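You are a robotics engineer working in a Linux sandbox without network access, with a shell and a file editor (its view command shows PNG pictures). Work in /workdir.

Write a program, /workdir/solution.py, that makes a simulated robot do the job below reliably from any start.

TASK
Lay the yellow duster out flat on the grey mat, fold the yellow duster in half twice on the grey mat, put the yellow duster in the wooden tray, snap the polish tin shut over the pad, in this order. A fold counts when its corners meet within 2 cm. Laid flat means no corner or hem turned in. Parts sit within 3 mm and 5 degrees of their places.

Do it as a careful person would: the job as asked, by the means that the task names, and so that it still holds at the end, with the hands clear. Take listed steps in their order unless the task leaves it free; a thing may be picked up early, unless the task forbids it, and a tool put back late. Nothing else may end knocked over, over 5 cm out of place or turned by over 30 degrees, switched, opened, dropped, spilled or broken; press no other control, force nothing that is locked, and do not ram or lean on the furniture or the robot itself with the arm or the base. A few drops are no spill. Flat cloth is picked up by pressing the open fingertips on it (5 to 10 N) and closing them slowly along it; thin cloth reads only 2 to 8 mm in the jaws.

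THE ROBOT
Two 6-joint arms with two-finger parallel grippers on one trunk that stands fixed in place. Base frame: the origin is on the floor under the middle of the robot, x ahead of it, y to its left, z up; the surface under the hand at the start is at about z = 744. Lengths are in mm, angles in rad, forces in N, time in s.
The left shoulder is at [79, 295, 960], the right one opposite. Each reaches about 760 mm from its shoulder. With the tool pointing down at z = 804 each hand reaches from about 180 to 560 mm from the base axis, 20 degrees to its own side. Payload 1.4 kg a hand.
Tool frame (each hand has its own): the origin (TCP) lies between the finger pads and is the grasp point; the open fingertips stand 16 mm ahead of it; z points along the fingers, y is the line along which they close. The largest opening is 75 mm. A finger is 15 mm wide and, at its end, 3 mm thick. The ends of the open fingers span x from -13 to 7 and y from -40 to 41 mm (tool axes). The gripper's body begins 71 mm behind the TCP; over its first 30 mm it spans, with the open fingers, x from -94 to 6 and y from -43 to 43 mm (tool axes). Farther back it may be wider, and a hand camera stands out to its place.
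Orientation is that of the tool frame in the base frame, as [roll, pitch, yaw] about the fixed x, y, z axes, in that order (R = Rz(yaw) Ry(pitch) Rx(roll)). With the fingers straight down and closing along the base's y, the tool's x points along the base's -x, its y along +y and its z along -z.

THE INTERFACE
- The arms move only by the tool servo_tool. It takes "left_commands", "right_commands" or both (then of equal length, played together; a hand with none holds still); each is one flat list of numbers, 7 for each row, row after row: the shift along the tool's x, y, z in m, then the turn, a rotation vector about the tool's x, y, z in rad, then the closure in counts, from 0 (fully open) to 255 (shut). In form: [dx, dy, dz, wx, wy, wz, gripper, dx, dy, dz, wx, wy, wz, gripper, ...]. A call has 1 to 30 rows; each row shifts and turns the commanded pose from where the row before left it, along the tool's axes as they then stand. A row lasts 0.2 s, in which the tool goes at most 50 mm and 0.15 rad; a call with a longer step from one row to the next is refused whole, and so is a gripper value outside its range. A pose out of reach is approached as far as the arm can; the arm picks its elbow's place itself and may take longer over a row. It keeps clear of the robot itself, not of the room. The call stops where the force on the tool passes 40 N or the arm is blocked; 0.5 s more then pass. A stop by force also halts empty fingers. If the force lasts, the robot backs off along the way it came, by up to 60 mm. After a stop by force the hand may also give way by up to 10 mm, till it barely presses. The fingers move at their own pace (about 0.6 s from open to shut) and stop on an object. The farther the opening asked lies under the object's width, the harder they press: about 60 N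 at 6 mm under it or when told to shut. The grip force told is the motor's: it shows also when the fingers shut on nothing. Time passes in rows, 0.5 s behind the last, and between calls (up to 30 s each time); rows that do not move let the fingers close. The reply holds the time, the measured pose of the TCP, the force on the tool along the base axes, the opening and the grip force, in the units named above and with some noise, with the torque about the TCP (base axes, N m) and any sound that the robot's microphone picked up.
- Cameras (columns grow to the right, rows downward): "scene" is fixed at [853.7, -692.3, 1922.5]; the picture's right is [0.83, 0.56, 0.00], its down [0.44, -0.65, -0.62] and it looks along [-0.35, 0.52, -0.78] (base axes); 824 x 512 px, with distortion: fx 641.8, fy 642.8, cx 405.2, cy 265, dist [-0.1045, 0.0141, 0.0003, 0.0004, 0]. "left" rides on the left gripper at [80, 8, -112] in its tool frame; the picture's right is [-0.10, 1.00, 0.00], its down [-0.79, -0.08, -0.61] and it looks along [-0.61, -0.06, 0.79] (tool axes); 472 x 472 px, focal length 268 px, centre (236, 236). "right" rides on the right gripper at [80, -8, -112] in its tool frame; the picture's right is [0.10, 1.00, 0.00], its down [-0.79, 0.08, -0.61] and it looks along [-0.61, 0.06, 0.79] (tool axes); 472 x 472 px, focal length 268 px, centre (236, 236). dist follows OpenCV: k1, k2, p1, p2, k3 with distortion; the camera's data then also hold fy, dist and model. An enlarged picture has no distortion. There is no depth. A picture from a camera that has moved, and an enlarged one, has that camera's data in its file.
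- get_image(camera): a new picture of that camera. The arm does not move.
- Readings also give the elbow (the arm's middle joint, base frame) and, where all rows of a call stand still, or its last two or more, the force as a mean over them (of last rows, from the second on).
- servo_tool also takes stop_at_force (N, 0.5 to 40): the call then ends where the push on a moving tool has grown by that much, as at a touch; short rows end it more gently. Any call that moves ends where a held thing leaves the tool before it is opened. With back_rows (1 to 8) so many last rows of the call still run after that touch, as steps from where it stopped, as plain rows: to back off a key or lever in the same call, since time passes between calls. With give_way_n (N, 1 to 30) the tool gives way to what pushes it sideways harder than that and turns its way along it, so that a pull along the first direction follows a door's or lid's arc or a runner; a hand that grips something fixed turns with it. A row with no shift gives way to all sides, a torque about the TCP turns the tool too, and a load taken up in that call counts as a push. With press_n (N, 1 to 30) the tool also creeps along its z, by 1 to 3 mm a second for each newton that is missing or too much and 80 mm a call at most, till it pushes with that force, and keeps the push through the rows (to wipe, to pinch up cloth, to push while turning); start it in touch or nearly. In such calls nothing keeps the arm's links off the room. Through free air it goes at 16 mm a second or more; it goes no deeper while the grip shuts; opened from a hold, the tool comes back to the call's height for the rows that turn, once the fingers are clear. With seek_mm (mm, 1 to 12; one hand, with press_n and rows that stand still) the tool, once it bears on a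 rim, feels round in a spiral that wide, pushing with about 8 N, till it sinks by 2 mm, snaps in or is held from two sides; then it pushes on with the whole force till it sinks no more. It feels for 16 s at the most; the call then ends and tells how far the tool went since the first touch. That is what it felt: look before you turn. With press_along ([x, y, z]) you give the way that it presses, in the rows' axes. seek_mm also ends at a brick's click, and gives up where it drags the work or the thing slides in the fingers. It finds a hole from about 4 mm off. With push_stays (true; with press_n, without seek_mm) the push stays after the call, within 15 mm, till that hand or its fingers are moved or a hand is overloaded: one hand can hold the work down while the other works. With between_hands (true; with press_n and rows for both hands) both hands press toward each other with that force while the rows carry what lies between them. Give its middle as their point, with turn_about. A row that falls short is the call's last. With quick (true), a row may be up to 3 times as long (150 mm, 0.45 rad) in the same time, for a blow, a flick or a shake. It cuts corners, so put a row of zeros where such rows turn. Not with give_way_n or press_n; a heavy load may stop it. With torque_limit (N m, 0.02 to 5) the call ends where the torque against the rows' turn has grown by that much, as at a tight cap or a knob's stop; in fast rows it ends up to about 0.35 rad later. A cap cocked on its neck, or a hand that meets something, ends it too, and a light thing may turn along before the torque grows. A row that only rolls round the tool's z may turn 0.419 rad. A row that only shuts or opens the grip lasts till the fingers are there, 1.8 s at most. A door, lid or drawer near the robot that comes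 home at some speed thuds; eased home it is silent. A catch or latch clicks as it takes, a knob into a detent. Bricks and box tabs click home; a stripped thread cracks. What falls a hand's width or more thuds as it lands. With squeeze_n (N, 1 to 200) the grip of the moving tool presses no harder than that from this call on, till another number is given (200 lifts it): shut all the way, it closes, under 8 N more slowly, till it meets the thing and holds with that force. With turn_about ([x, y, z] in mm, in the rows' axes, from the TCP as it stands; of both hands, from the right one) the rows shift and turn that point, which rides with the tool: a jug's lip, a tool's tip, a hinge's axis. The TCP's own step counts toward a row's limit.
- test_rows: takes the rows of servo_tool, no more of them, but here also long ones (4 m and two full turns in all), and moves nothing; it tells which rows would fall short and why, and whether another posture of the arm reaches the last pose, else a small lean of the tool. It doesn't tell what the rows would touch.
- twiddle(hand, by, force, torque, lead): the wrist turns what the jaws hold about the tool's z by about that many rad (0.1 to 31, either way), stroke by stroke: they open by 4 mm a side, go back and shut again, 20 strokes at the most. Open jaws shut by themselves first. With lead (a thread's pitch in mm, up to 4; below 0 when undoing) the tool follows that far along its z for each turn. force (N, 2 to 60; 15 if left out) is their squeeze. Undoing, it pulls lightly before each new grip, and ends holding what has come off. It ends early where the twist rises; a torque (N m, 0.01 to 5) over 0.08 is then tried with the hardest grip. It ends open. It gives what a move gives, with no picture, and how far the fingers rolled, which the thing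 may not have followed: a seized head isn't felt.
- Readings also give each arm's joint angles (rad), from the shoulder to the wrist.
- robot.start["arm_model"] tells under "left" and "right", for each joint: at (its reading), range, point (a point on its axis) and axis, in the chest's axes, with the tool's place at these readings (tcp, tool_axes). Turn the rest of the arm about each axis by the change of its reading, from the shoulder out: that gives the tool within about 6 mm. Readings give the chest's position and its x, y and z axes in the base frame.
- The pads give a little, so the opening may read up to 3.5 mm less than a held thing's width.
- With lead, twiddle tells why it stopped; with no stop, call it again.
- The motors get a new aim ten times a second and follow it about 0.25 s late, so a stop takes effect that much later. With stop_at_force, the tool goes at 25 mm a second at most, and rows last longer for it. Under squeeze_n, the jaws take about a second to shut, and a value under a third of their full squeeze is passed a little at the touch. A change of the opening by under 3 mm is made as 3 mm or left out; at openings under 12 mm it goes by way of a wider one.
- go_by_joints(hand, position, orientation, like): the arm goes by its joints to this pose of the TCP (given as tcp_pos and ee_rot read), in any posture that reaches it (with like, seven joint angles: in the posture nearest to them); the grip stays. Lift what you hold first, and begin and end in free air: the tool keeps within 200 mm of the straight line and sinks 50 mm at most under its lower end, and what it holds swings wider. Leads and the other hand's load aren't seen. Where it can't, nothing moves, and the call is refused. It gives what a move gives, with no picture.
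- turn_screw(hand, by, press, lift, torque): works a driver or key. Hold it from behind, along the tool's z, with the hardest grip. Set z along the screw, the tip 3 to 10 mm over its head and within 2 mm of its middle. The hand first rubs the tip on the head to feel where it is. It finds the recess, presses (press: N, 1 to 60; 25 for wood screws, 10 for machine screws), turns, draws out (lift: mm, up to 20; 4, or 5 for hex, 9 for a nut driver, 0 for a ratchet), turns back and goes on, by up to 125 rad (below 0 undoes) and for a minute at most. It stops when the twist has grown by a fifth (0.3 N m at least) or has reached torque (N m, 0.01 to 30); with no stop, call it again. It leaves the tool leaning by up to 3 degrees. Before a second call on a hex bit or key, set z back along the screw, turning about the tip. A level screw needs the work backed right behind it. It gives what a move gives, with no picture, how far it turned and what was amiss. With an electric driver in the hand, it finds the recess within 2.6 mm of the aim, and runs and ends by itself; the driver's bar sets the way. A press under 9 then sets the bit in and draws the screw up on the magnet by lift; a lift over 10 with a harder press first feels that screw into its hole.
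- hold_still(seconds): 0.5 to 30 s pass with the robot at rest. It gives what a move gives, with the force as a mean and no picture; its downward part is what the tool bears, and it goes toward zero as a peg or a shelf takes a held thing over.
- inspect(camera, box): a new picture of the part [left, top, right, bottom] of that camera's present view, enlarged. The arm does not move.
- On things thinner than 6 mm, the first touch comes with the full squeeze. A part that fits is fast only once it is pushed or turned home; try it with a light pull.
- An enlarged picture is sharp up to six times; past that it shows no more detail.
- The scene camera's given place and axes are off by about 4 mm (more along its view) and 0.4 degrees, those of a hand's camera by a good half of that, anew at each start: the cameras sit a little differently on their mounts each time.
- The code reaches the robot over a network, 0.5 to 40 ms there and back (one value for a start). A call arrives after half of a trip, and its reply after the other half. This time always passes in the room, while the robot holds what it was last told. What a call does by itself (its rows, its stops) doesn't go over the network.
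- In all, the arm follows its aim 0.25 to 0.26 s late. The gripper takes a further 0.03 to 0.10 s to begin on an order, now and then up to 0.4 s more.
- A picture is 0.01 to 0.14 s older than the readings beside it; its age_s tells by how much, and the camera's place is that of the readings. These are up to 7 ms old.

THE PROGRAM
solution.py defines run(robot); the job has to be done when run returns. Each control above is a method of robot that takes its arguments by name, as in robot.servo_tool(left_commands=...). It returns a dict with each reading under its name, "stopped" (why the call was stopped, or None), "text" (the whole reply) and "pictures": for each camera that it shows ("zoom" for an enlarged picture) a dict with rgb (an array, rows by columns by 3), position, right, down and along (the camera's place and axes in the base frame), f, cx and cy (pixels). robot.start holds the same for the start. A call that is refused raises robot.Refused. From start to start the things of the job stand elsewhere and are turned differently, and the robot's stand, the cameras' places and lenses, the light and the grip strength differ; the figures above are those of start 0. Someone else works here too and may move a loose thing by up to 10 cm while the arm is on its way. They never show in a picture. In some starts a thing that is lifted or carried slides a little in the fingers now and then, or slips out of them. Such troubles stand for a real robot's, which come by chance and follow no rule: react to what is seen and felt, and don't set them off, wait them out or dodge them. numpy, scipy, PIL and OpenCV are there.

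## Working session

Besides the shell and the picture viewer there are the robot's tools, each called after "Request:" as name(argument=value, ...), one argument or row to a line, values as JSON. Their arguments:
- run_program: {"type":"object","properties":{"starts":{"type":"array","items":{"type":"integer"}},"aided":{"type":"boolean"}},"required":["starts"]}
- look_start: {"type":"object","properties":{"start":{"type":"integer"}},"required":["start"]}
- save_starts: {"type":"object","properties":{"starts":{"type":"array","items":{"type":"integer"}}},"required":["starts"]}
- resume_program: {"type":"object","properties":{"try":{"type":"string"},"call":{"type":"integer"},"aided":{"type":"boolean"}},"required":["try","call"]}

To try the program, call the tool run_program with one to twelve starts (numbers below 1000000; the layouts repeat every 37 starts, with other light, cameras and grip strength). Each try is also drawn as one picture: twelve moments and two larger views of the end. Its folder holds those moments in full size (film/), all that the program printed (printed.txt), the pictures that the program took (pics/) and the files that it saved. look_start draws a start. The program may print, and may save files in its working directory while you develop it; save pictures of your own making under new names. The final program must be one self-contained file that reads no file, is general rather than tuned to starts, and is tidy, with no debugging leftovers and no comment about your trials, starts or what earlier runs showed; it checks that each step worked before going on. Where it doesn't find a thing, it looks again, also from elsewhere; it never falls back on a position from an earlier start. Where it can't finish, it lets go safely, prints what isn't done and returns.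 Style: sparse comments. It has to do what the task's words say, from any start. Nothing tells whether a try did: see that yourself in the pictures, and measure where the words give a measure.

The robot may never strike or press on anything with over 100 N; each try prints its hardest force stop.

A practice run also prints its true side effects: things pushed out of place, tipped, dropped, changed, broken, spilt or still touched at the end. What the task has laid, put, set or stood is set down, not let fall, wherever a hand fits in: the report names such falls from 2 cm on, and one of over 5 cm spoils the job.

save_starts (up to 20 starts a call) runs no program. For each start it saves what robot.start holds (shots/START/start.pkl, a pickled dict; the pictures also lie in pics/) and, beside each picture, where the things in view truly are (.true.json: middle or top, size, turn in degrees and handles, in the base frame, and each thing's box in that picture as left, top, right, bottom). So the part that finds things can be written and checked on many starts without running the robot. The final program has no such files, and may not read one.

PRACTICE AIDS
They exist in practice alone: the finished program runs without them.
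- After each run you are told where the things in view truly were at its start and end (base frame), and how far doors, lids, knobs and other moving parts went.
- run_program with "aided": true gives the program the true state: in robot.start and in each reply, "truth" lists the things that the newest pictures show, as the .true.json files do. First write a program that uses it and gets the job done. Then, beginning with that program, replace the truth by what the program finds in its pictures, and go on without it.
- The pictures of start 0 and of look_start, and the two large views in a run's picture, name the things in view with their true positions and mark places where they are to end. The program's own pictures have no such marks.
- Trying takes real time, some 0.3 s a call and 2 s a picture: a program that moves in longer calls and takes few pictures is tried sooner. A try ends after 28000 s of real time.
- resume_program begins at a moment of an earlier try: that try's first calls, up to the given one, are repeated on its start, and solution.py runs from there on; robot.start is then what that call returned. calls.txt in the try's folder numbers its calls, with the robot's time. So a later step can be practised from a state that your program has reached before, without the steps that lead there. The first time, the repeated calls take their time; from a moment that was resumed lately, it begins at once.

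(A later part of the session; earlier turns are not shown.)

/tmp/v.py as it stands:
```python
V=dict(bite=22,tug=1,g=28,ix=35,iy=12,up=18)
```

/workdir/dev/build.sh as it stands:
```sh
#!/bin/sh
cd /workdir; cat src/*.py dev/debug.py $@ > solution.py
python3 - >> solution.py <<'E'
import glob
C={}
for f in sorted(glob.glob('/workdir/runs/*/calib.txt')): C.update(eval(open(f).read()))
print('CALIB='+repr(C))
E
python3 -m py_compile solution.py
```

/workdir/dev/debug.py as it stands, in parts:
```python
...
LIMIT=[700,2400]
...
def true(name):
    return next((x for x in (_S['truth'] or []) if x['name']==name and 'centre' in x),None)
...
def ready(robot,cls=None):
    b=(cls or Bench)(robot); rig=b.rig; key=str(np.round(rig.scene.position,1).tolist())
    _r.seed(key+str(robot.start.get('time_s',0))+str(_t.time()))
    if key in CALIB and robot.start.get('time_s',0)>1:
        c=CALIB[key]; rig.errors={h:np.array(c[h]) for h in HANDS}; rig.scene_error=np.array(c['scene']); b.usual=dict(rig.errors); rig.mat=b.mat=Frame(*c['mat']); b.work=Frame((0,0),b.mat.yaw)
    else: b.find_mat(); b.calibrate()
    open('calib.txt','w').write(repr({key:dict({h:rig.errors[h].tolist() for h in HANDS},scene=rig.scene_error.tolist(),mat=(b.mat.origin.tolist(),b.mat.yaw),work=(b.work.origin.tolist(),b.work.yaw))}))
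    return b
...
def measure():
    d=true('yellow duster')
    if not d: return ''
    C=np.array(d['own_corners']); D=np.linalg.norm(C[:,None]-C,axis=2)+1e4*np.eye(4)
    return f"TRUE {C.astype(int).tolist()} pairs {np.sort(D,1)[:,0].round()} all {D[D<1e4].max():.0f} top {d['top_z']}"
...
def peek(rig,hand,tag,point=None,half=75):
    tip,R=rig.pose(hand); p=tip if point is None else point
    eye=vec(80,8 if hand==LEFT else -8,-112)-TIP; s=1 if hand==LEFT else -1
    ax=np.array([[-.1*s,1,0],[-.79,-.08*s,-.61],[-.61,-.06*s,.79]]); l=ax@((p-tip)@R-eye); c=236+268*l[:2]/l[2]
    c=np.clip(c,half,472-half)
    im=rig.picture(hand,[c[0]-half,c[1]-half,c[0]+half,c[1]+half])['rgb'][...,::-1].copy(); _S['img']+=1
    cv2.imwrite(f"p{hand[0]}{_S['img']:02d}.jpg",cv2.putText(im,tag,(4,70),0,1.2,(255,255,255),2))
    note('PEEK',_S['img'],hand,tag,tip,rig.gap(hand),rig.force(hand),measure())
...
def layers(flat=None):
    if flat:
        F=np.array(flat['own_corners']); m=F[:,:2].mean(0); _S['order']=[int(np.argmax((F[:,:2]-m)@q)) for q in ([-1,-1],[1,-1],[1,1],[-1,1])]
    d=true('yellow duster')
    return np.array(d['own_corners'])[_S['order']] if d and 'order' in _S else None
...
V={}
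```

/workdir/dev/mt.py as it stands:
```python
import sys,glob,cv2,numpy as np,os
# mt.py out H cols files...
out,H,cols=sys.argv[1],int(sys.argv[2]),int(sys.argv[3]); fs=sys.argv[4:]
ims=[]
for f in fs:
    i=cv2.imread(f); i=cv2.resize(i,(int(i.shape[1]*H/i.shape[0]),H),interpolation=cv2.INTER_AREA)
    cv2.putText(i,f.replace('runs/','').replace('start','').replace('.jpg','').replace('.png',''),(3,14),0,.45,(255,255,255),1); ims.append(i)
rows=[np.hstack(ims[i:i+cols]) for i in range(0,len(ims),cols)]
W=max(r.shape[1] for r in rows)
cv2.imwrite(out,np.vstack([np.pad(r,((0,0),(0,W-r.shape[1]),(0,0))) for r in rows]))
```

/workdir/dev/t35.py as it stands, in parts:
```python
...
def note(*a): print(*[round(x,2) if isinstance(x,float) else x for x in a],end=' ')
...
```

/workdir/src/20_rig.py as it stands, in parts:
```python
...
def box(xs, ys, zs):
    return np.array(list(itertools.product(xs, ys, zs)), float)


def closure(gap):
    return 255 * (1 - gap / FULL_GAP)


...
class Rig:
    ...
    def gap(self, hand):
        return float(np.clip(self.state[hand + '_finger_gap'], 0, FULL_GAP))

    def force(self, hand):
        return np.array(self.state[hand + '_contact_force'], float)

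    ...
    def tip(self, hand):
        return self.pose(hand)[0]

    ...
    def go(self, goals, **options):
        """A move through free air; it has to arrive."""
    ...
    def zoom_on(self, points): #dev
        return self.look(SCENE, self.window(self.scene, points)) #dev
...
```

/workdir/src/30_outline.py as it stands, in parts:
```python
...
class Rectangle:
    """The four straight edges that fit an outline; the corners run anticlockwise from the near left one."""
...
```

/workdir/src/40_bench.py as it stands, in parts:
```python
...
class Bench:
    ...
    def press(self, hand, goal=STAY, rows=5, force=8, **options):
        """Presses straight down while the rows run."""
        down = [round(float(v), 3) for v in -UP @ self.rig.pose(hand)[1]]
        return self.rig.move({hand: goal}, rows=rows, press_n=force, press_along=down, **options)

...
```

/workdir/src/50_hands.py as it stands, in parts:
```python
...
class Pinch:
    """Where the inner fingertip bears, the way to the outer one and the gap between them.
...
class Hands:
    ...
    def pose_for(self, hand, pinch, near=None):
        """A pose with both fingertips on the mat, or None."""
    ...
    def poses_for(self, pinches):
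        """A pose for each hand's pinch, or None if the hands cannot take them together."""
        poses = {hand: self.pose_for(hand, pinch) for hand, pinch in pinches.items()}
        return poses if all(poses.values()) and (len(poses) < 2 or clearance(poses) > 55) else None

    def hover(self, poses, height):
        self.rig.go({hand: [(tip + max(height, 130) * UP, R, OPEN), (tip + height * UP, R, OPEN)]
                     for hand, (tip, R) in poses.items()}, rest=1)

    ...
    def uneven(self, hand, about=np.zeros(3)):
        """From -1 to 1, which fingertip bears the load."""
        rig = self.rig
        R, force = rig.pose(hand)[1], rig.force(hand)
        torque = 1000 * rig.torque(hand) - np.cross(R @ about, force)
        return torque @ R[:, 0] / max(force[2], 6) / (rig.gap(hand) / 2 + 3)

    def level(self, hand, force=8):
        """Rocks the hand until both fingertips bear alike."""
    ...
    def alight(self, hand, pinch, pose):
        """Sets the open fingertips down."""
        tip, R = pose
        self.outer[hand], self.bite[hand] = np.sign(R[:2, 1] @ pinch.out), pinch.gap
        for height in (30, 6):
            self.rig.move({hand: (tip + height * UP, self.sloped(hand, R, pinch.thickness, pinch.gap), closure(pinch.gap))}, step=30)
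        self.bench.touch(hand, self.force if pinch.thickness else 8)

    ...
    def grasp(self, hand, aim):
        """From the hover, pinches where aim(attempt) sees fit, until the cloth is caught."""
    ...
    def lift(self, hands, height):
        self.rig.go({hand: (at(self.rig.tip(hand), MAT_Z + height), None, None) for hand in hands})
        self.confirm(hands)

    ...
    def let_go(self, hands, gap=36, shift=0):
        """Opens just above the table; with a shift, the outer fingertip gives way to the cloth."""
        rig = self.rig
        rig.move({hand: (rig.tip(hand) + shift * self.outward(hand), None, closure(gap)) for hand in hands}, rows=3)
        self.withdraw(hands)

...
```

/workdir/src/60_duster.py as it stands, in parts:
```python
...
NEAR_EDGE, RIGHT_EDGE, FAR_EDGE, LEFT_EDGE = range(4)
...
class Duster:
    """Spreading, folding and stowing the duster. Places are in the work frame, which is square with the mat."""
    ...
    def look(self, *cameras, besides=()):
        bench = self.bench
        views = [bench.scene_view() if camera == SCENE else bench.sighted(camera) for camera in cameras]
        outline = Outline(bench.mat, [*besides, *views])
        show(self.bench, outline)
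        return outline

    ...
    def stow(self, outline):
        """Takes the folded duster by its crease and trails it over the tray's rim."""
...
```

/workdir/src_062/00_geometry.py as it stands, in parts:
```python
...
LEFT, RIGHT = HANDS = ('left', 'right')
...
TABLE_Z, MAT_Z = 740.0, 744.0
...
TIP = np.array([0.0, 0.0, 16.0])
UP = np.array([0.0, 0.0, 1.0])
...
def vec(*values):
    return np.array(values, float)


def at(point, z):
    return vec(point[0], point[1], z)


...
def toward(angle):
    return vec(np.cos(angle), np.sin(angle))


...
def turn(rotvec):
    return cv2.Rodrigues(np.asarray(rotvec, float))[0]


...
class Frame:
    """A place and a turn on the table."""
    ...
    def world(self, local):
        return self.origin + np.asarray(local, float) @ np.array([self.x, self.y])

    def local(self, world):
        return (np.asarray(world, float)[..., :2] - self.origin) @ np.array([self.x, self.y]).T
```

```bash
cd /workdir; d=$(ls -d runs/* | tail -1); echo $d; grep -vE "^  (#|sighted| )|^VIEW" $d/log.txt | cut -c1-230; python3 dev/mt.py view/a.jpg 300 5 $d/g*.jpg $d/v*.jpg
```

```text
runs/063_start15
PEERING right -0.25 1.9 0
GLIMPSE 2 -2:5.0 10:4.9 1:4.5 0:3.0 -8:2.4 -1:5.0 2:5.0 -10:1.7
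TRIM right 0 [1, 0, 2] [-3, 0, 3] [-1, 6, 6] top [2.  9.5] bared -0.5 corner [ 513.8 -142. ] TRUE [[505, -137, 747], [501, -137, 748], [503, -131, 751], [504, -137, 745]] pairs [2. 4. 7. 2.] all 9 top 760.0
TRAY [520.7 264.9] [241.5 241.2 239.  239.5] 5.59 [520.5 265. ] [510.0, 270.0, 755.0]
NIP left => 2.8 at [407.2  16.6] err [-0.8 -2.1 -1.3] att [ 0.4 -2.8  8.5]
TRAY [520.7 256.5] [257.2 239.4 255.6 239.2] 6.07 [521.1 264.7] [510.0, 270.0, 755.0]
TRAY [520.8 266.4] [243.3 246.6 241.1 247.3] 6.81 [524.3 265.2] [510.0, 270.0, 755.0]
STOWED lengths [178.8 178.  197.4 184.7] dent 7.04 reach [-109.6 -103. ] [ 86.3 100.5] yaw -4.96 size [179.3 180.8] TRUE [[567, 169, 749], [561, 169, 755], [577, 197, 755], [566, 169, 747]] pairs [ 2.  8. 30.  2.] all 32 top 768.0
SNAP 5 closeup
PEERING left -0.1 1.9 0.25
GLIMPSE 6 -2:5.0 2:4.9 30:4.7 -8:4.7 -14:4.4 -7:5.0 46:1.5
TRIM left 0 [1, 0, 2] [-5, 0, 8] [11, 28, 8] top [-7.  30.5] bared 0.5 corner [579.5 163.7] TRUE [[567, 169, 749], [561, 169, 755], [577, 197, 755], [566, 169, 747]] pairs [ 2.  8. 30.  2.] all 32 top 768.0
NIP left => 2.2 at [563.2 223.2] err [-0.3 -0.2  1.1] att [-0.8 -8.6 -5.3]
TUG [ -9.9 -25.7] [-11.7 -17.9   0.5] 2.2
PEERING left -0.1 1.9 0.25
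GLIMPSE 8 -1:5.0 -9:5.0 17:4.9 4:2.2 -2:5.0 2:4.8 30:1.3
TRIM left 1 [0, 0, 2] [-5, 0, 8] [3, 27, 10] top [ 1.5 17. ] bared 1.0 corner [582.3 157.2] TRUE [[568, 158, 749], [563, 158, 755], [571, 185, 757], [568, 158, 747]] pairs [ 2.  8. 28.  2.] all 29 top 768.0
NIP left => 1.6 at [553.7 199.9] err [ 0.9 -0.4  0.9] att [-0.5 -5.7 -5.3]
TUG [ -0.7 -13. ] [-0.8 -5.8  1.1] 1.6
PEERING left -0.1 1.9 0.25
GLIMPSE 10 -10:5.0 -3:4.9 7:4.7 3:2.1 -2:5.0 4:4.8 18:1.4
TRIM left 2 [0, 0, 1] [-4, 0, 9] [0, 20, 15] top [4. 7.] bared 0.0 corner [583.9 159.3] TRUE [[569, 158, 748], [565, 158, 756], [569, 178, 762], [569, 158, 747]] pairs [ 1.  9. 21.  1.] all 25 top 765.0
TRAY [521.  266.4] [242.6 245.9 241.7 246.7] 6.87 [524.2 265.3] [510.0, 270.0, 755.0]
STOWED lengths [183.4 177.  179.4 186.3] dent 6.83 reach [-109.4 -117.5] [91.2 84. ] yaw -8.31 size [179.3 180.8] TRUE [[569, 158, 748], [565, 158, 756], [569, 178, 762], [569, 158, 747]] pairs [ 1.  9. 21.  1.] all 25 top 765.0
SNAP 12 closeup
TRAY [520.7 265. ] [241.7 241.2 238.6 239.4] 5.24 [520.6 265.1] [510.0, 270.0, 755.0]
RETRIEVE [540.9 226. ] 81.45
NIP left => 1.9 at [539.9 226. ] err [-0.5  0.1  0.1] att [-0.  -2.9 -0.2]
SURVEY lengths [210.8 175.1 308.6 101.9] dent 33.83 area 0.24 yaw -33.02 TRUE [[434, -16, 745], [403, -22, 745], [469, -179, 755], [474, 62, 761]] pairs [ 32.  32. 167.  89.] all 241 top 796.0
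LAY pair 1.88 [442.1 114.1] [ 349.4 -105.3] q 0.79 0.1 links 0.0 0.02 False
NIP left => 3.4 at [438.3  98.1] err [-1.6  0.2 -3.1] att [ -0.6  -2.8 -11.3]
NIP right => 3.1 at [ 368.8 -101.3] err [-1.   0.9 -0.2] att [ -2.8  -0.5 -80. ]
stretch 250.72 4.89
SNAP 17 taut corners [[430, 72, 1021], [458, -76, 1034], [455, -240, 1017], [477, -101, 825]] open 0.15 top 1150.0 [ 479.6   38.8 1127.1] [ 476.3 -211.9 1127.4]
TRAILED 207.91 -78.94
SURVEY lengths [291.  298.3 348.2 405.6] dent 262.27 area 0.55 yaw -36.16 TRUE [[473, 65, 752], [519, -42, 746], [533, -278, 750], [331, -91, 745]] pairs [117. 117. 236. 194.] all 348 top 775.0
LAY pair 2.59 [505.1 116.5] [ 337.  -106.8] q 0.76 0.16 links 0.5 0.0 True
NIP left => 5.6 at [500.6 104.4] err [-1.1  0.3 -2.8] att [ -1.9  -2.2 -40.7]
NIP right => 2.2 at [ 351.8 -106.8] err [-0.9 -0.8 -0.8] att [  2.6   1.2 113.9]
stretch 260.48 3.22
SNAP 21 taut corners [[462, 21, 1123], [524, 37, 828], [479, -244, 837], [456, -181, 1130]] open 0.09 top 1145.0 [ 479.9   51.7 1126.3] [ 478.1 -208.8 1122.4]
TRAILED 248.92 -30.43
Traceback (most recent call last):
  File "solution.py", line 2062, in run
  File "solution.py", line 2163, in main
  File "solution.py", line 1248, in spread
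<run_path>.Setback: the duster does not lie flat
```

View /workdir/view/a.jpg

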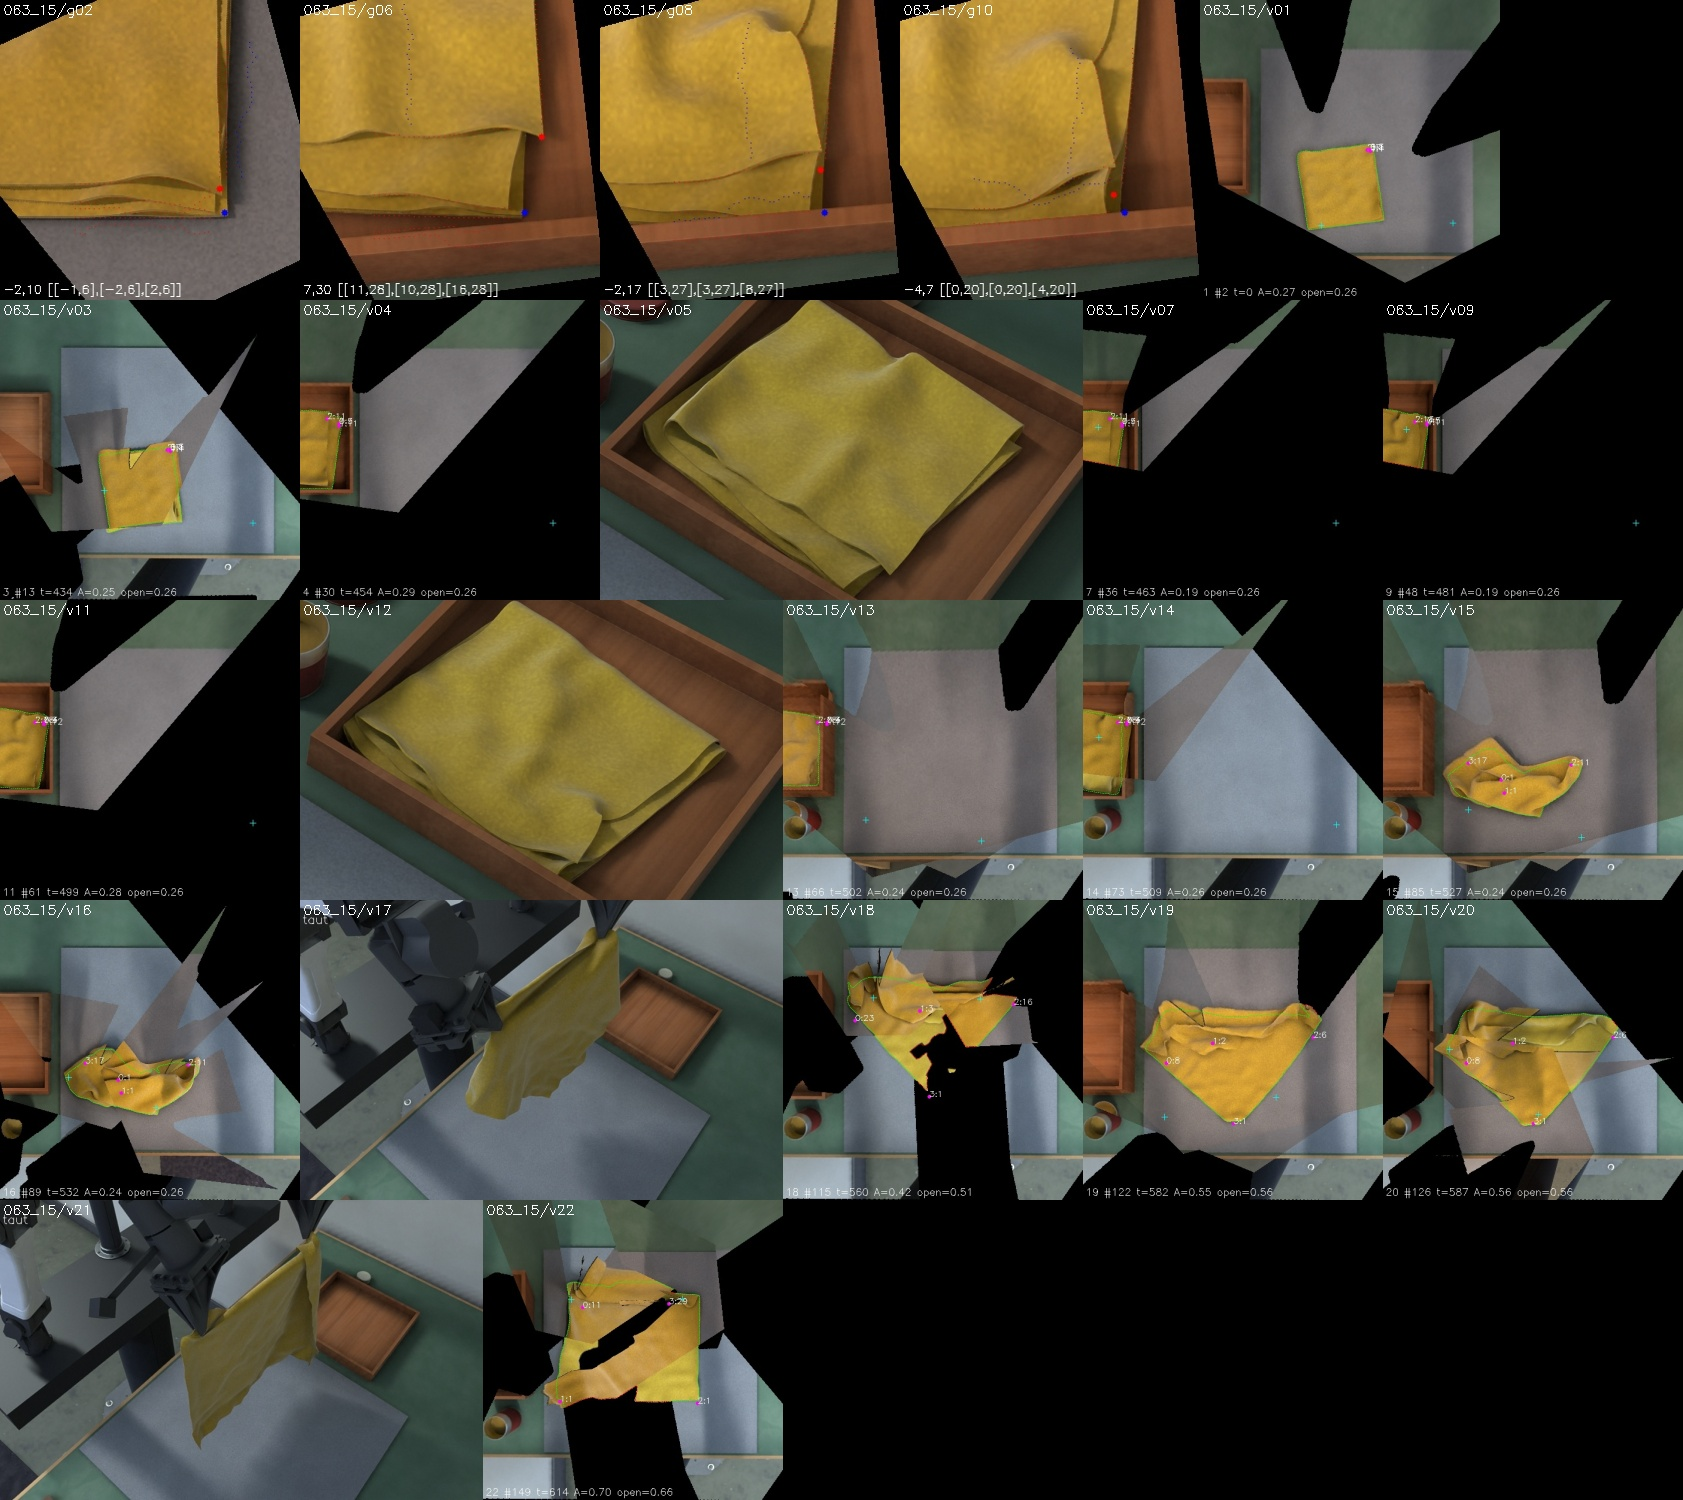

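```bash
cd /workdir; cat dev/v.sh dev/xs.sh; cat > dev/x14.py <<'E'
def state(tag,frame):
    L=layers(); d=np.c_[frame.local(L)-frame.local(L[0]),L[:,2]-L[0,2]][1:]
    note('STATE',tag,*d.round().astype(int).tolist(),L[0].round(),measure().split('pairs')[1])
def side(rig,tag,t):
    v=rig.zoom_on([t+d for d in box((-100,100),(-70,100),(-10,30))]); _S['img']+=1
    cv2.imwrite(f"pr{_S['img']:02d}.jpg",cv2.putText(v.rgb[...,::-1].copy(),tag,(4,70),0,1.2,(255,255,255),2))
def creep(b,hands,hand,gap,way,force,lead):
    rig=b.rig; start,wide=rig.tip(hand),rig.gap(hand); R=rig.pose(hand)[1]
    for step in np.linspace(wide,gap,max(2,int(abs(gap-wide)/7))+1)[1:]:
        goal=start+(abs(step-wide)/2+lead)*way
        b.press(hand,(at(goal,rig.tip(hand)[2]),None,closure(step)),rows=2,force=force)
        note('XX creep',rig.gap(hand),rig.tip(hand)-start,rig.force(hand),float(hands.uneven(hand,TIP)*-hands.outer[hand])); lead=0
def main(robot):
    LIMIT[:]=[300,600]
    b=ready(robot); rig=b.rig; d=Duster(b); hands=d.hands
    outline=d.look(LEFT)
    C=np.array(true('yellow duster')['own_corners']); i=int(C[:,2].argmin()); w=1 if C[(i+1)%4,2]<C[(i-1)%4,2] else -1
    _S['order']=[(i+w*k)%4 for k in range(4)]
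    pack=Rectangle(outline,b.work); F=Frame((0,0),pack.yaw); d.size=vec(pack.width,pack.depth)
    note('V',V); state('before',F)
    def trim(hand,corner,frame,slack):
        state('stowed',frame); inward=np.array([-frame.x,frame.y]); L=layers(); bias=corner-L[:3,:2].mean(0)-V.get('bx',5)*frame.x+2*frame.y; note('XX bias',bias)
        for k in range(V['n']):
            L=layers(); off=(L[3]-L[:3].mean(0))[:2]; stroke=min(off@frame.y+V.get('more',0),30)
            if stroke<8: break
            g=V['g']; top=L[3,:2]+bias
            pinch=Pinch(top+(V['ix'],V['iy']+g)@inward,-frame.y,g,play=.1)
            pose=hands.pose_for(hand,pinch); hands.hover({hand:pose},60)
            hands.alight(hand,pinch,pose); hands.level(hand); peek(rig,hand,'down',half=110); state('down',frame)
            way=-at(frame.y,0); g=rig.gap(hand)
            creep(b,hands,hand,g-stroke,way,V['f'],V['lead']); peek(rig,hand,'closed',half=110); state('closed',frame)
            creep(b,hands,hand,g+V.get('over',4),way,V['f'],0); peek(rig,hand,'opened',half=110); state('opened',frame)
            rig.go({hand:[(rig.tip(hand)+h*UP,None,None) for h in (14,150)]},step=25); side(rig,'free',at(top,750)); state('free',frame)
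    d.trim=trim
    d.stow(outline)
E
sh dev/v.sh x14 "n=2,g=50,ix=25,iy=9,f=8,lead=5"
```

```text
#!/bin/sh
cd /workdir; echo "V=dict($2)" > /tmp/v.py; sh dev/build.sh dev/$1.py /tmp/v.py
cd /workdir; d=$(ls -d runs/* | tail -1); grep "^V \|STATE\|GAP\|NIP\|Error\|XX" $d/log.txt | cut -c1-150; python3 dev/mt.py view/a.jpg 330 3 $d/p[lr]*.jpg $(ls $d/v*.jpg | tail -1)
```

Request:
resume_program(
  try="052_start15",
  call=319,
  aided=true,
)

```text
start 15: the program ran to its end; ended at 473 s after 56 calls; force stops 0; side effects: none; picture: runs/064_start15/film.png
truly, at the start (base frame, mm): yellow duster middle [360.0, 55.0, 767.0], its own corners [[322.0, 95.0, 747.0], [271.0, 5.0, 756.0], [354.0, 44.0, 780.0], [456.0, 149.0, 754.0]], 23% lying open; grey mat top [495.0, -125.0, 744.0], turned -90.0 degrees; wooden tray top [510.0, 270.0, 746.0], turned -90.0 degrees; polish tin middle [332.0, 205.0, 763.0], turned 170.0 degrees; round pad middle [455.0, 428.0, 748.0], turned -88.0 degrees; polish tin lid middle [314.0, 307.0, 746.0], turned 12.0 degrees; wooden tray middle [510.0, 270.0, 755.0], turned -90.0 degrees
truly, at the end (base frame, mm): yellow duster middle [500.0, 251.0, 750.0], its own corners [[560.0, 157.0, 760.0], [555.0, 157.0, 772.0], [567.0, 160.0, 759.0], [560.0, 157.0, 747.0]], 26% lying open; grey mat top [495.0, -125.0, 744.0], turned -90.0 degrees; wooden tray top [510.0, 269.0, 746.0], turned -90.0 degrees; polish tin middle [332.0, 205.0, 763.0], turned 170.0 degrees; round pad middle [455.0, 428.0, 748.0], turned -88.0 degrees; polish tin lid middle [314.0, 307.0, 746.0], turned 12.0 degrees; wooden tray middle [510.0, 269.0, 755.0], turned -90.0 degrees; left chest side middle [495.0, -505.0, 813.0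], turned -90.0 degrees; chest cover board middle [345.0, -565.0, 757.0], turned -90.0 degrees; chest partition middle [495.0, -565.0, 796.0], turned -90.0 degrees; right chest side middle [495.0, -625.0, 813.0], turned -90.0 degrees; board holder middle [520.0, -565.0, 751.0], turned -90.0 degrees; chest backboard middle [576.0, -565.0, 789.0], turned -90.0 degrees
```

```bash
cd /workdir; sh dev/xs.sh
```

```text
V {'n': 2, 'g': 50, 'ix': 25, 'iy': 9, 'f': 8, 'lead': 5}
STATE before [1, 0, 2] [-3, 0, 3] [0, 6, 6] [ 504. -137.  745.]  [2. 4. 7. 2.] all 9 top 760.0
NIP left => 4.0 at [407.3  16.7] err [-1.5 -0.8 -1.1] att [ 0.4 -2.8  8.5]
STATE stowed [0, 1, 1] [-6, 1, 6] [4, 24, 10] [567. 174. 747.]  [ 1.  8. 25.  1.] all 26 top 767.0
XX bias [15.8 -5.2]
STATE down [1, 1, 2] [-6, 1, 6] [5, 23, 3] [567. 174. 747.]  [ 2.  8. 22.  2.] all 25 top 767.0
XX creep 40.0 [-0.2 -5.4 -0.2] [2.7 1.1 9.6] 0.61
XX creep 35.0 [-0.4 -7.8  0. ] [1.8 0.2 8.6] 0.54
XX creep 26.4 [ -0.9 -11.4   0. ] [-1.7  1.9  7. ] 0.68
STATE closed [1, 1, 3] [-6, 0, 7] [4, 21, 3] [569. 179. 747.]  [ 3.  8. 20.  3.] all 23 top 768.0
XX creep 35.6 [-0.1 -1.4 -0.2] [-2.3  2.3  9. ] 0.79
XX creep 45.0 [-0.7 -8.8  0.2] [ 2.5  3.2 10. ] 0.92
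XX creep 54.2 [ -1.4 -13.2   0.6] [-2.1  2.5  6.4] 1.0
STATE opened [1, 0, 3] [-5, -1, 11] [6, 16, 4] [564. 157. 747.]  [ 3. 10. 17.  3.] all 21 top 766.0
STATE free [1, 0, 2] [-7, -1, 15] [5, 12, 10] [563. 157. 747.]  [ 2. 15. 14.  2.] all 18 top 765.0
STATE down [1, 0, 1] [-5, -1, 11] [6, 13, 3] [563. 157. 747.]  [ 1. 12. 14.  1.] all 19 top 765.0
XX creep 43.7 [-0.5 -5.   0.3] [-1.5  1.2  7.3] 0.77
XX creep 36.9 [-0.5 -7.4  0.5] [ 2.1  1.1 10.4] 0.59
STATE closed [0, 0, 1] [-5, -1, 10] [6, 13, 3] [563. 157. 747.]  [ 1. 10. 14.  1.] all 18 top 766.0
XX creep 45.6 [-0.2 -0.4  0.2] [-2.7  3.7  7.5] 0.96
XX creep 53.6 [-0.1 -1.5  1.2] [-3.1  4.7  7.6] 0.93
STATE opened [0, 0, 1] [-3, 0, 13] [7, 9, 5] [562. 157. 747.]  [ 1. 12. 12.  1.] all 16 top 764.0
STATE free [0, 0, 13] [-5, -1, 25] [7, 4, 12] [560. 157. 747.]  [ 8. 13.  8. 13.] all 25 top 772.0
```

View /workdir/view/a.jpg

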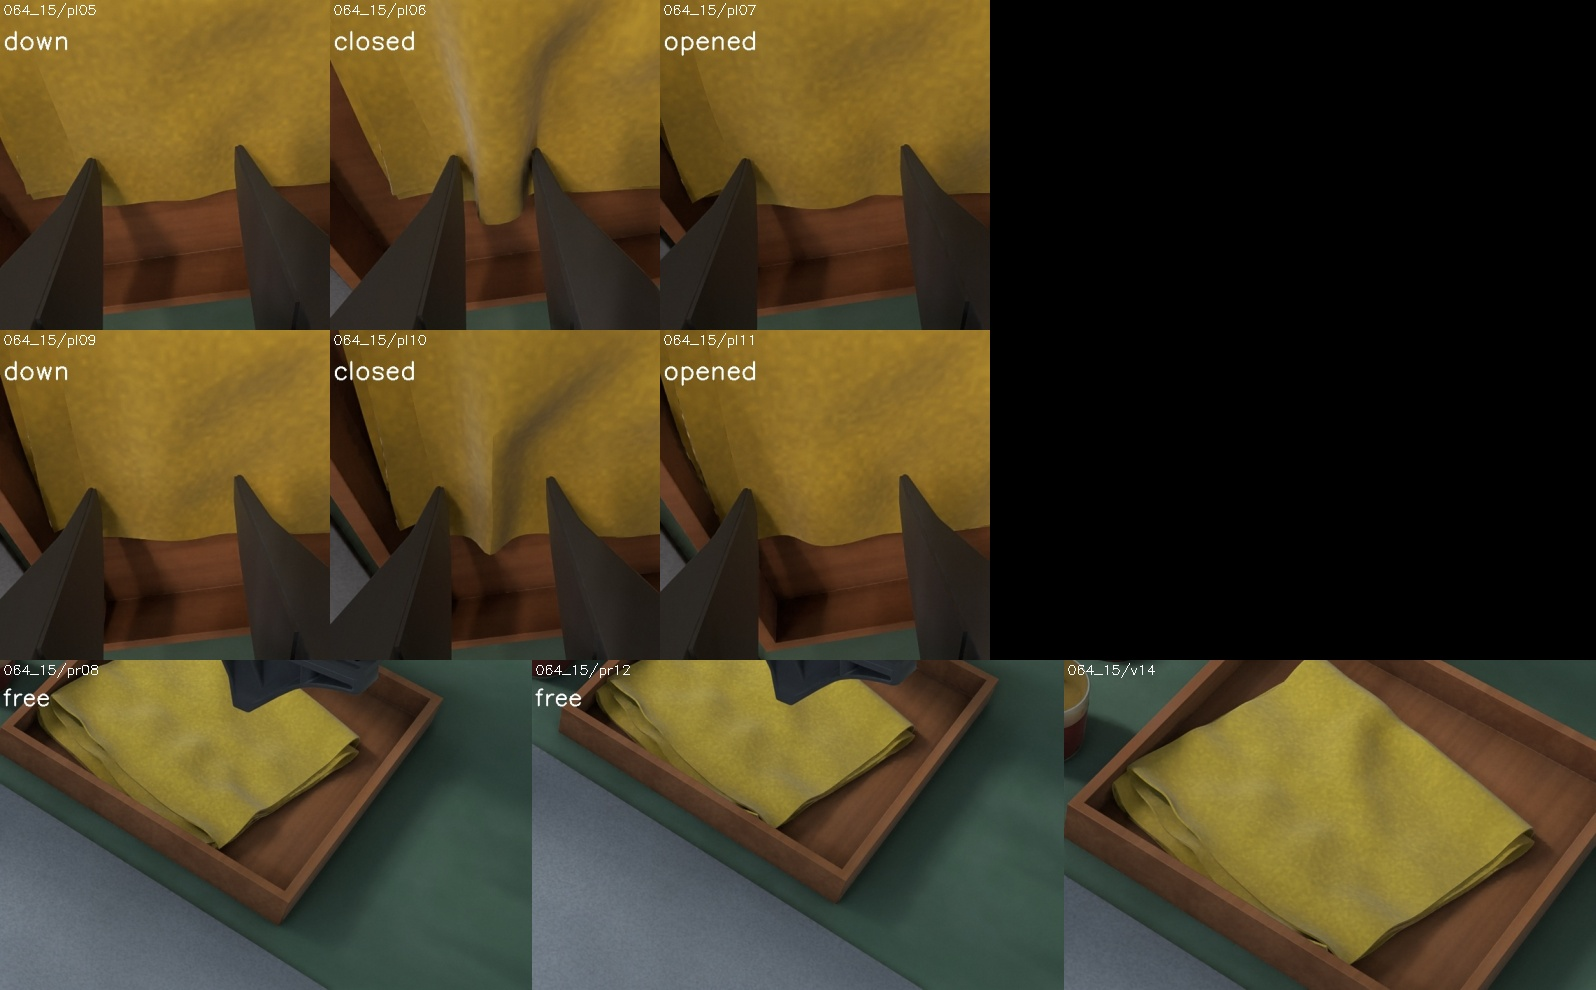

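```bash
cd /workdir; cat > dev/x15.py <<'E'
def state(tag,frame):
    L=layers(); d=np.c_[frame.local(L)-frame.local(L[0]),L[:,2]-L[0,2]][1:]
    note('STATE',tag,*d.round().astype(int).tolist(),L[0].round(),measure().split('pairs')[1])
def side(rig,tag,t):
    v=rig.zoom_on([t+d for d in box((-100,100),(-100,100),(-10,30))]); _S['img']+=1
    cv2.imwrite(f"pr{_S['img']:02d}.jpg",cv2.putText(v.rgb[...,::-1].copy(),tag,(4,70),0,1.2,(255,255,255),2))
def main(robot):
    LIMIT[:]=[300,600]
    b=ready(robot); rig=b.rig; d=Duster(b); hands=d.hands; hands.force=V.get('force',12)
    outline=d.look(LEFT)
    C=np.array(true('yellow duster')['own_corners']); i=int(C[:,2].argmin()); w=1 if C[(i+1)%4,2]<C[(i-1)%4,2] else -1
    _S['order']=[(i+w*k)%4 for k in range(4)]
    pack=Rectangle(outline,b.work); F=Frame((0,0),pack.yaw)
    note('V',V); state('before',F)
    tray=Frame((520.6,265),b.mat.yaw)
    middle,along=pack.middle(LEFT_EDGE); bite=V['bite']; K=Frame(middle,pack.yaw); X=V['x']; a=V.get('a',0)
    out=toward(pack.yaw+np.pi/2+a)
    pinch=Pinch(K.world((X,-bite)),out,V.get('gap',bite+11),thickness=5,play=.1)
    hands.hover(hands.poses_for({LEFT:pinch}),70)
    hands.grasp(LEFT,lambda _:pinch); peek(rig,LEFT,'nip',half=110); state('nipped',F)
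    R=turn([0,0,tray.yaw-pack.yaw])@rig.pose(LEFT)[1]
    hands.lift([LEFT],50); side(rig,'up',at(pack.centre,750)); state('up',F)
    stops=V.get('stops') or [(20,-165,55),(19,-120,75),(12,-70,72),(5,-10,48),(2,35,28),(0,106-bite,13)]
    rig.go({LEFT:[(at(tray.world((X+x-7,y)),MAT_Z+h),R,None) for x,y,h in stops]},step=30)
    side(rig,'in',at(tray.origin,750)); state('in',F)
    hands.let_go([LEFT],30,8); rig.go({LEFT:(rig.tip(LEFT)+[-100,0,150],None,None)}); side(rig,'free',at(tray.origin,750)); state('free',F)
E
sh dev/v.sh x15 "bite=22,x=62,stops=[(-70,-150,55),(-55,-110,75),(-40,-65,72),(-25,-10,48),(-12,35,28),(0,84,13)]"
```

```text
(no output)
```

Request:
resume_program(
  try="052_start15",
  call=319,
  aided=true,
)

```text
start 15: the program ran to its end; ended at 440 s after 21 calls; force stops 0; side effects: none; picture: runs/065_start15/film.png
truly, at the start (base frame, mm): yellow duster middle [360.0, 55.0, 767.0], its own corners [[322.0, 95.0, 747.0], [271.0, 5.0, 756.0], [354.0, 44.0, 780.0], [456.0, 149.0, 754.0]], 23% lying open; grey mat top [495.0, -125.0, 744.0], turned -90.0 degrees; wooden tray top [510.0, 270.0, 746.0], turned -90.0 degrees; polish tin middle [332.0, 205.0, 763.0], turned 170.0 degrees; round pad middle [455.0, 428.0, 748.0], turned -88.0 degrees; polish tin lid middle [314.0, 307.0, 746.0], turned 12.0 degrees; wooden tray middle [510.0, 270.0, 755.0], turned -90.0 degrees
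truly, at the end (base frame, mm): yellow duster middle [532.0, 254.0, 751.0], its own corners [[622.0, 185.0, 768.0], [621.0, 183.0, 768.0], [627.0, 219.0, 781.0], [622.0, 185.0, 762.0]], 26% lying open; grey mat top [495.0, -125.0, 744.0], turned -90.0 degrees; wooden tray top [510.0, 270.0, 746.0], turned -90.0 degrees; polish tin middle [332.0, 205.0, 763.0], turned 170.0 degrees; round pad middle [455.0, 428.0, 748.0], turned -88.0 degrees; polish tin lid middle [314.0, 307.0, 746.0], turned 12.0 degrees; wooden tray middle [510.0, 270.0, 755.0], turned -90.0 degrees; left chest side middle [495.0, -505.0, 813.0], turned -90.0 degrees; chest cover board middle [345.0, -565.0, 757.0], turned -90.0 degrees; chest partition middle [495.0, -565.0, 796.0], turned -90.0 degrees; right chest side middle [495.0, -625.0, 813.0], turned -90.0 degrees; board holder middle [520.0, -565.0, 751.0], turned -90.0 degrees; chest backboard middle [576.0, -565.0, 789.0], turned -90.0 degrees
```

```bash
cd /workdir; sed -i 's/ \$(ls \$d\/v\*.jpg | tail -1)//; s/330 3/330 4/' dev/xs.sh; sh dev/xs.sh; cp view/a.jpg view/b.jpg; sh dev/v.sh x15 "bite=22,x=-55,stops=[(75,-150,55),(70,-110,75),(55,-65,72),(35,-10,48),(18,35,28),(0,84,13)]"
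```

```text
V {'bite': 22, 'x': 62, 'stops': [(-70, -150, 55), (-55, -110, 75), (-40, -65, 72), (-25, -10, 48), (-12, 35, 28), (0, 84, 13)]}
STATE before [1, 0, 2] [-3, 0, 3] [0, 6, 6] [ 504. -137.  745.]  [2. 4. 7. 2.] all 9 top 760.0
NIP left => 1.9 at [468.6  25.7] err [-0.8 -2.  -2.6] att [ 0.4 -2.8  8.4]
STATE nipped [1, 0, 2] [-4, 1, 4] [1, 8, 7] [ 506. -134.  745.]  [2. 5. 9. 2.] all 11 top 767.0
STATE up [1, 0, 2] [-4, 0, 4] [2, 7, 8] [ 506. -136.  745.]  [2. 5. 9. 2.] all 11 top 798.0
STATE in [0, -1, 6] [-1, -3, 6] [9, 32, 19] [622. 186. 762.]  [ 2.  2. 37.  6.] all 39 top 781.0
STATE free [0, 0, 6] [-1, -2, 6] [10, 33, 19] [622. 185. 762.]  [ 2.  2. 37.  6.] all 39 top 781.0
```

Request:
resume_program(
  try="052_start15",
  call=319,
  aided=true,
)

```text
start 15: the program ran to its end; ended at 441 s after 22 calls; force stops 0; side effects: none; picture: runs/066_start15/film.png
truly, at the start (base frame, mm): yellow duster middle [360.0, 55.0, 767.0], its own corners [[322.0, 95.0, 747.0], [271.0, 5.0, 756.0], [354.0, 44.0, 780.0], [456.0, 149.0, 754.0]], 23% lying open; grey mat top [495.0, -125.0, 744.0], turned -90.0 degrees; wooden tray top [510.0, 270.0, 746.0], turned -90.0 degrees; polish tin middle [332.0, 205.0, 763.0], turned 170.0 degrees; round pad middle [455.0, 428.0, 748.0], turned -88.0 degrees; polish tin lid middle [314.0, 307.0, 746.0], turned 12.0 degrees; wooden tray middle [510.0, 270.0, 755.0], turned -90.0 degrees
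truly, at the end (base frame, mm): yellow duster middle [494.0, 267.0, 750.0], its own corners [[571.0, 168.0, 749.0], [561.0, 168.0, 755.0], [571.0, 193.0, 756.0], [571.0, 168.0, 747.0]], 27% lying open; grey mat top [495.0, -125.0, 744.0], turned -90.0 degrees; wooden tray top [510.0, 270.0, 746.0], turned -90.0 degrees; polish tin middle [332.0, 205.0, 763.0], turned 170.0 degrees; round pad middle [455.0, 428.0, 748.0], turned -88.0 degrees; polish tin lid middle [314.0, 307.0, 746.0], turned 12.0 degrees; wooden tray middle [510.0, 270.0, 755.0], turned -90.0 degrees; left chest side middle [495.0, -505.0, 813.0], turned -90.0 degrees; chest cover board middle [345.0, -565.0, 757.0], turned -90.0 degrees; chest partition middle [495.0, -565.0, 796.0], turned -90.0 degrees; right chest side middle [495.0, -625.0, 813.0], turned -90.0 degrees; board holder middle [520.0, -565.0, 751.0], turned -90.0 degrees; chest backboard middle [576.0, -565.0, 789.0], turned -90.0 degrees
```

```bash
cd /workdir; sh dev/xs.sh; python3 -c "
import cv2,numpy as np
a,b=cv2.imread('view/b.jpg'),cv2.imread('view/a.jpg'); w=min(a.shape[1],b.shape[1]); cv2.imwrite('view/a.jpg',np.vstack([a[:,:w],b[:,:w]]))"
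```

```text
V {'bite': 22, 'x': -55, 'stops': [(75, -150, 55), (70, -110, 75), (55, -65, 72), (35, -10, 48), (18, 35, 28), (0, 84, 13)]}
STATE before [1, 0, 2] [-3, 0, 3] [0, 6, 6] [ 504. -137.  745.]  [2. 4. 7. 2.] all 9 top 760.0
NIP left => 2.2 at [352.8   8.6] err [-0.8 -1.6 -1.5] att [ 0.4 -2.8  8.4]
STATE nipped [1, 0, 2] [-4, 1, 4] [-3, 12, 8] [ 504. -132.  745.]  [ 2.  5. 12.  2.] all 14 top 764.0
STATE up [1, 0, 2] [-5, 1, 5] [-4, 13, 8] [ 504. -130.  745.]  [ 2.  7. 12.  2.] all 16 top 801.0
STATE in [0, 0, 2] [-10, 1, 8] [4, 25, 9] [571. 168. 747.]  [ 2. 12. 26.  2.] all 27 top 771.0
STATE free [0, 0, 2] [-10, 1, 8] [4, 25, 9] [571. 168. 747.]  [ 2. 12. 26.  2.] all 27 top 766.0
```

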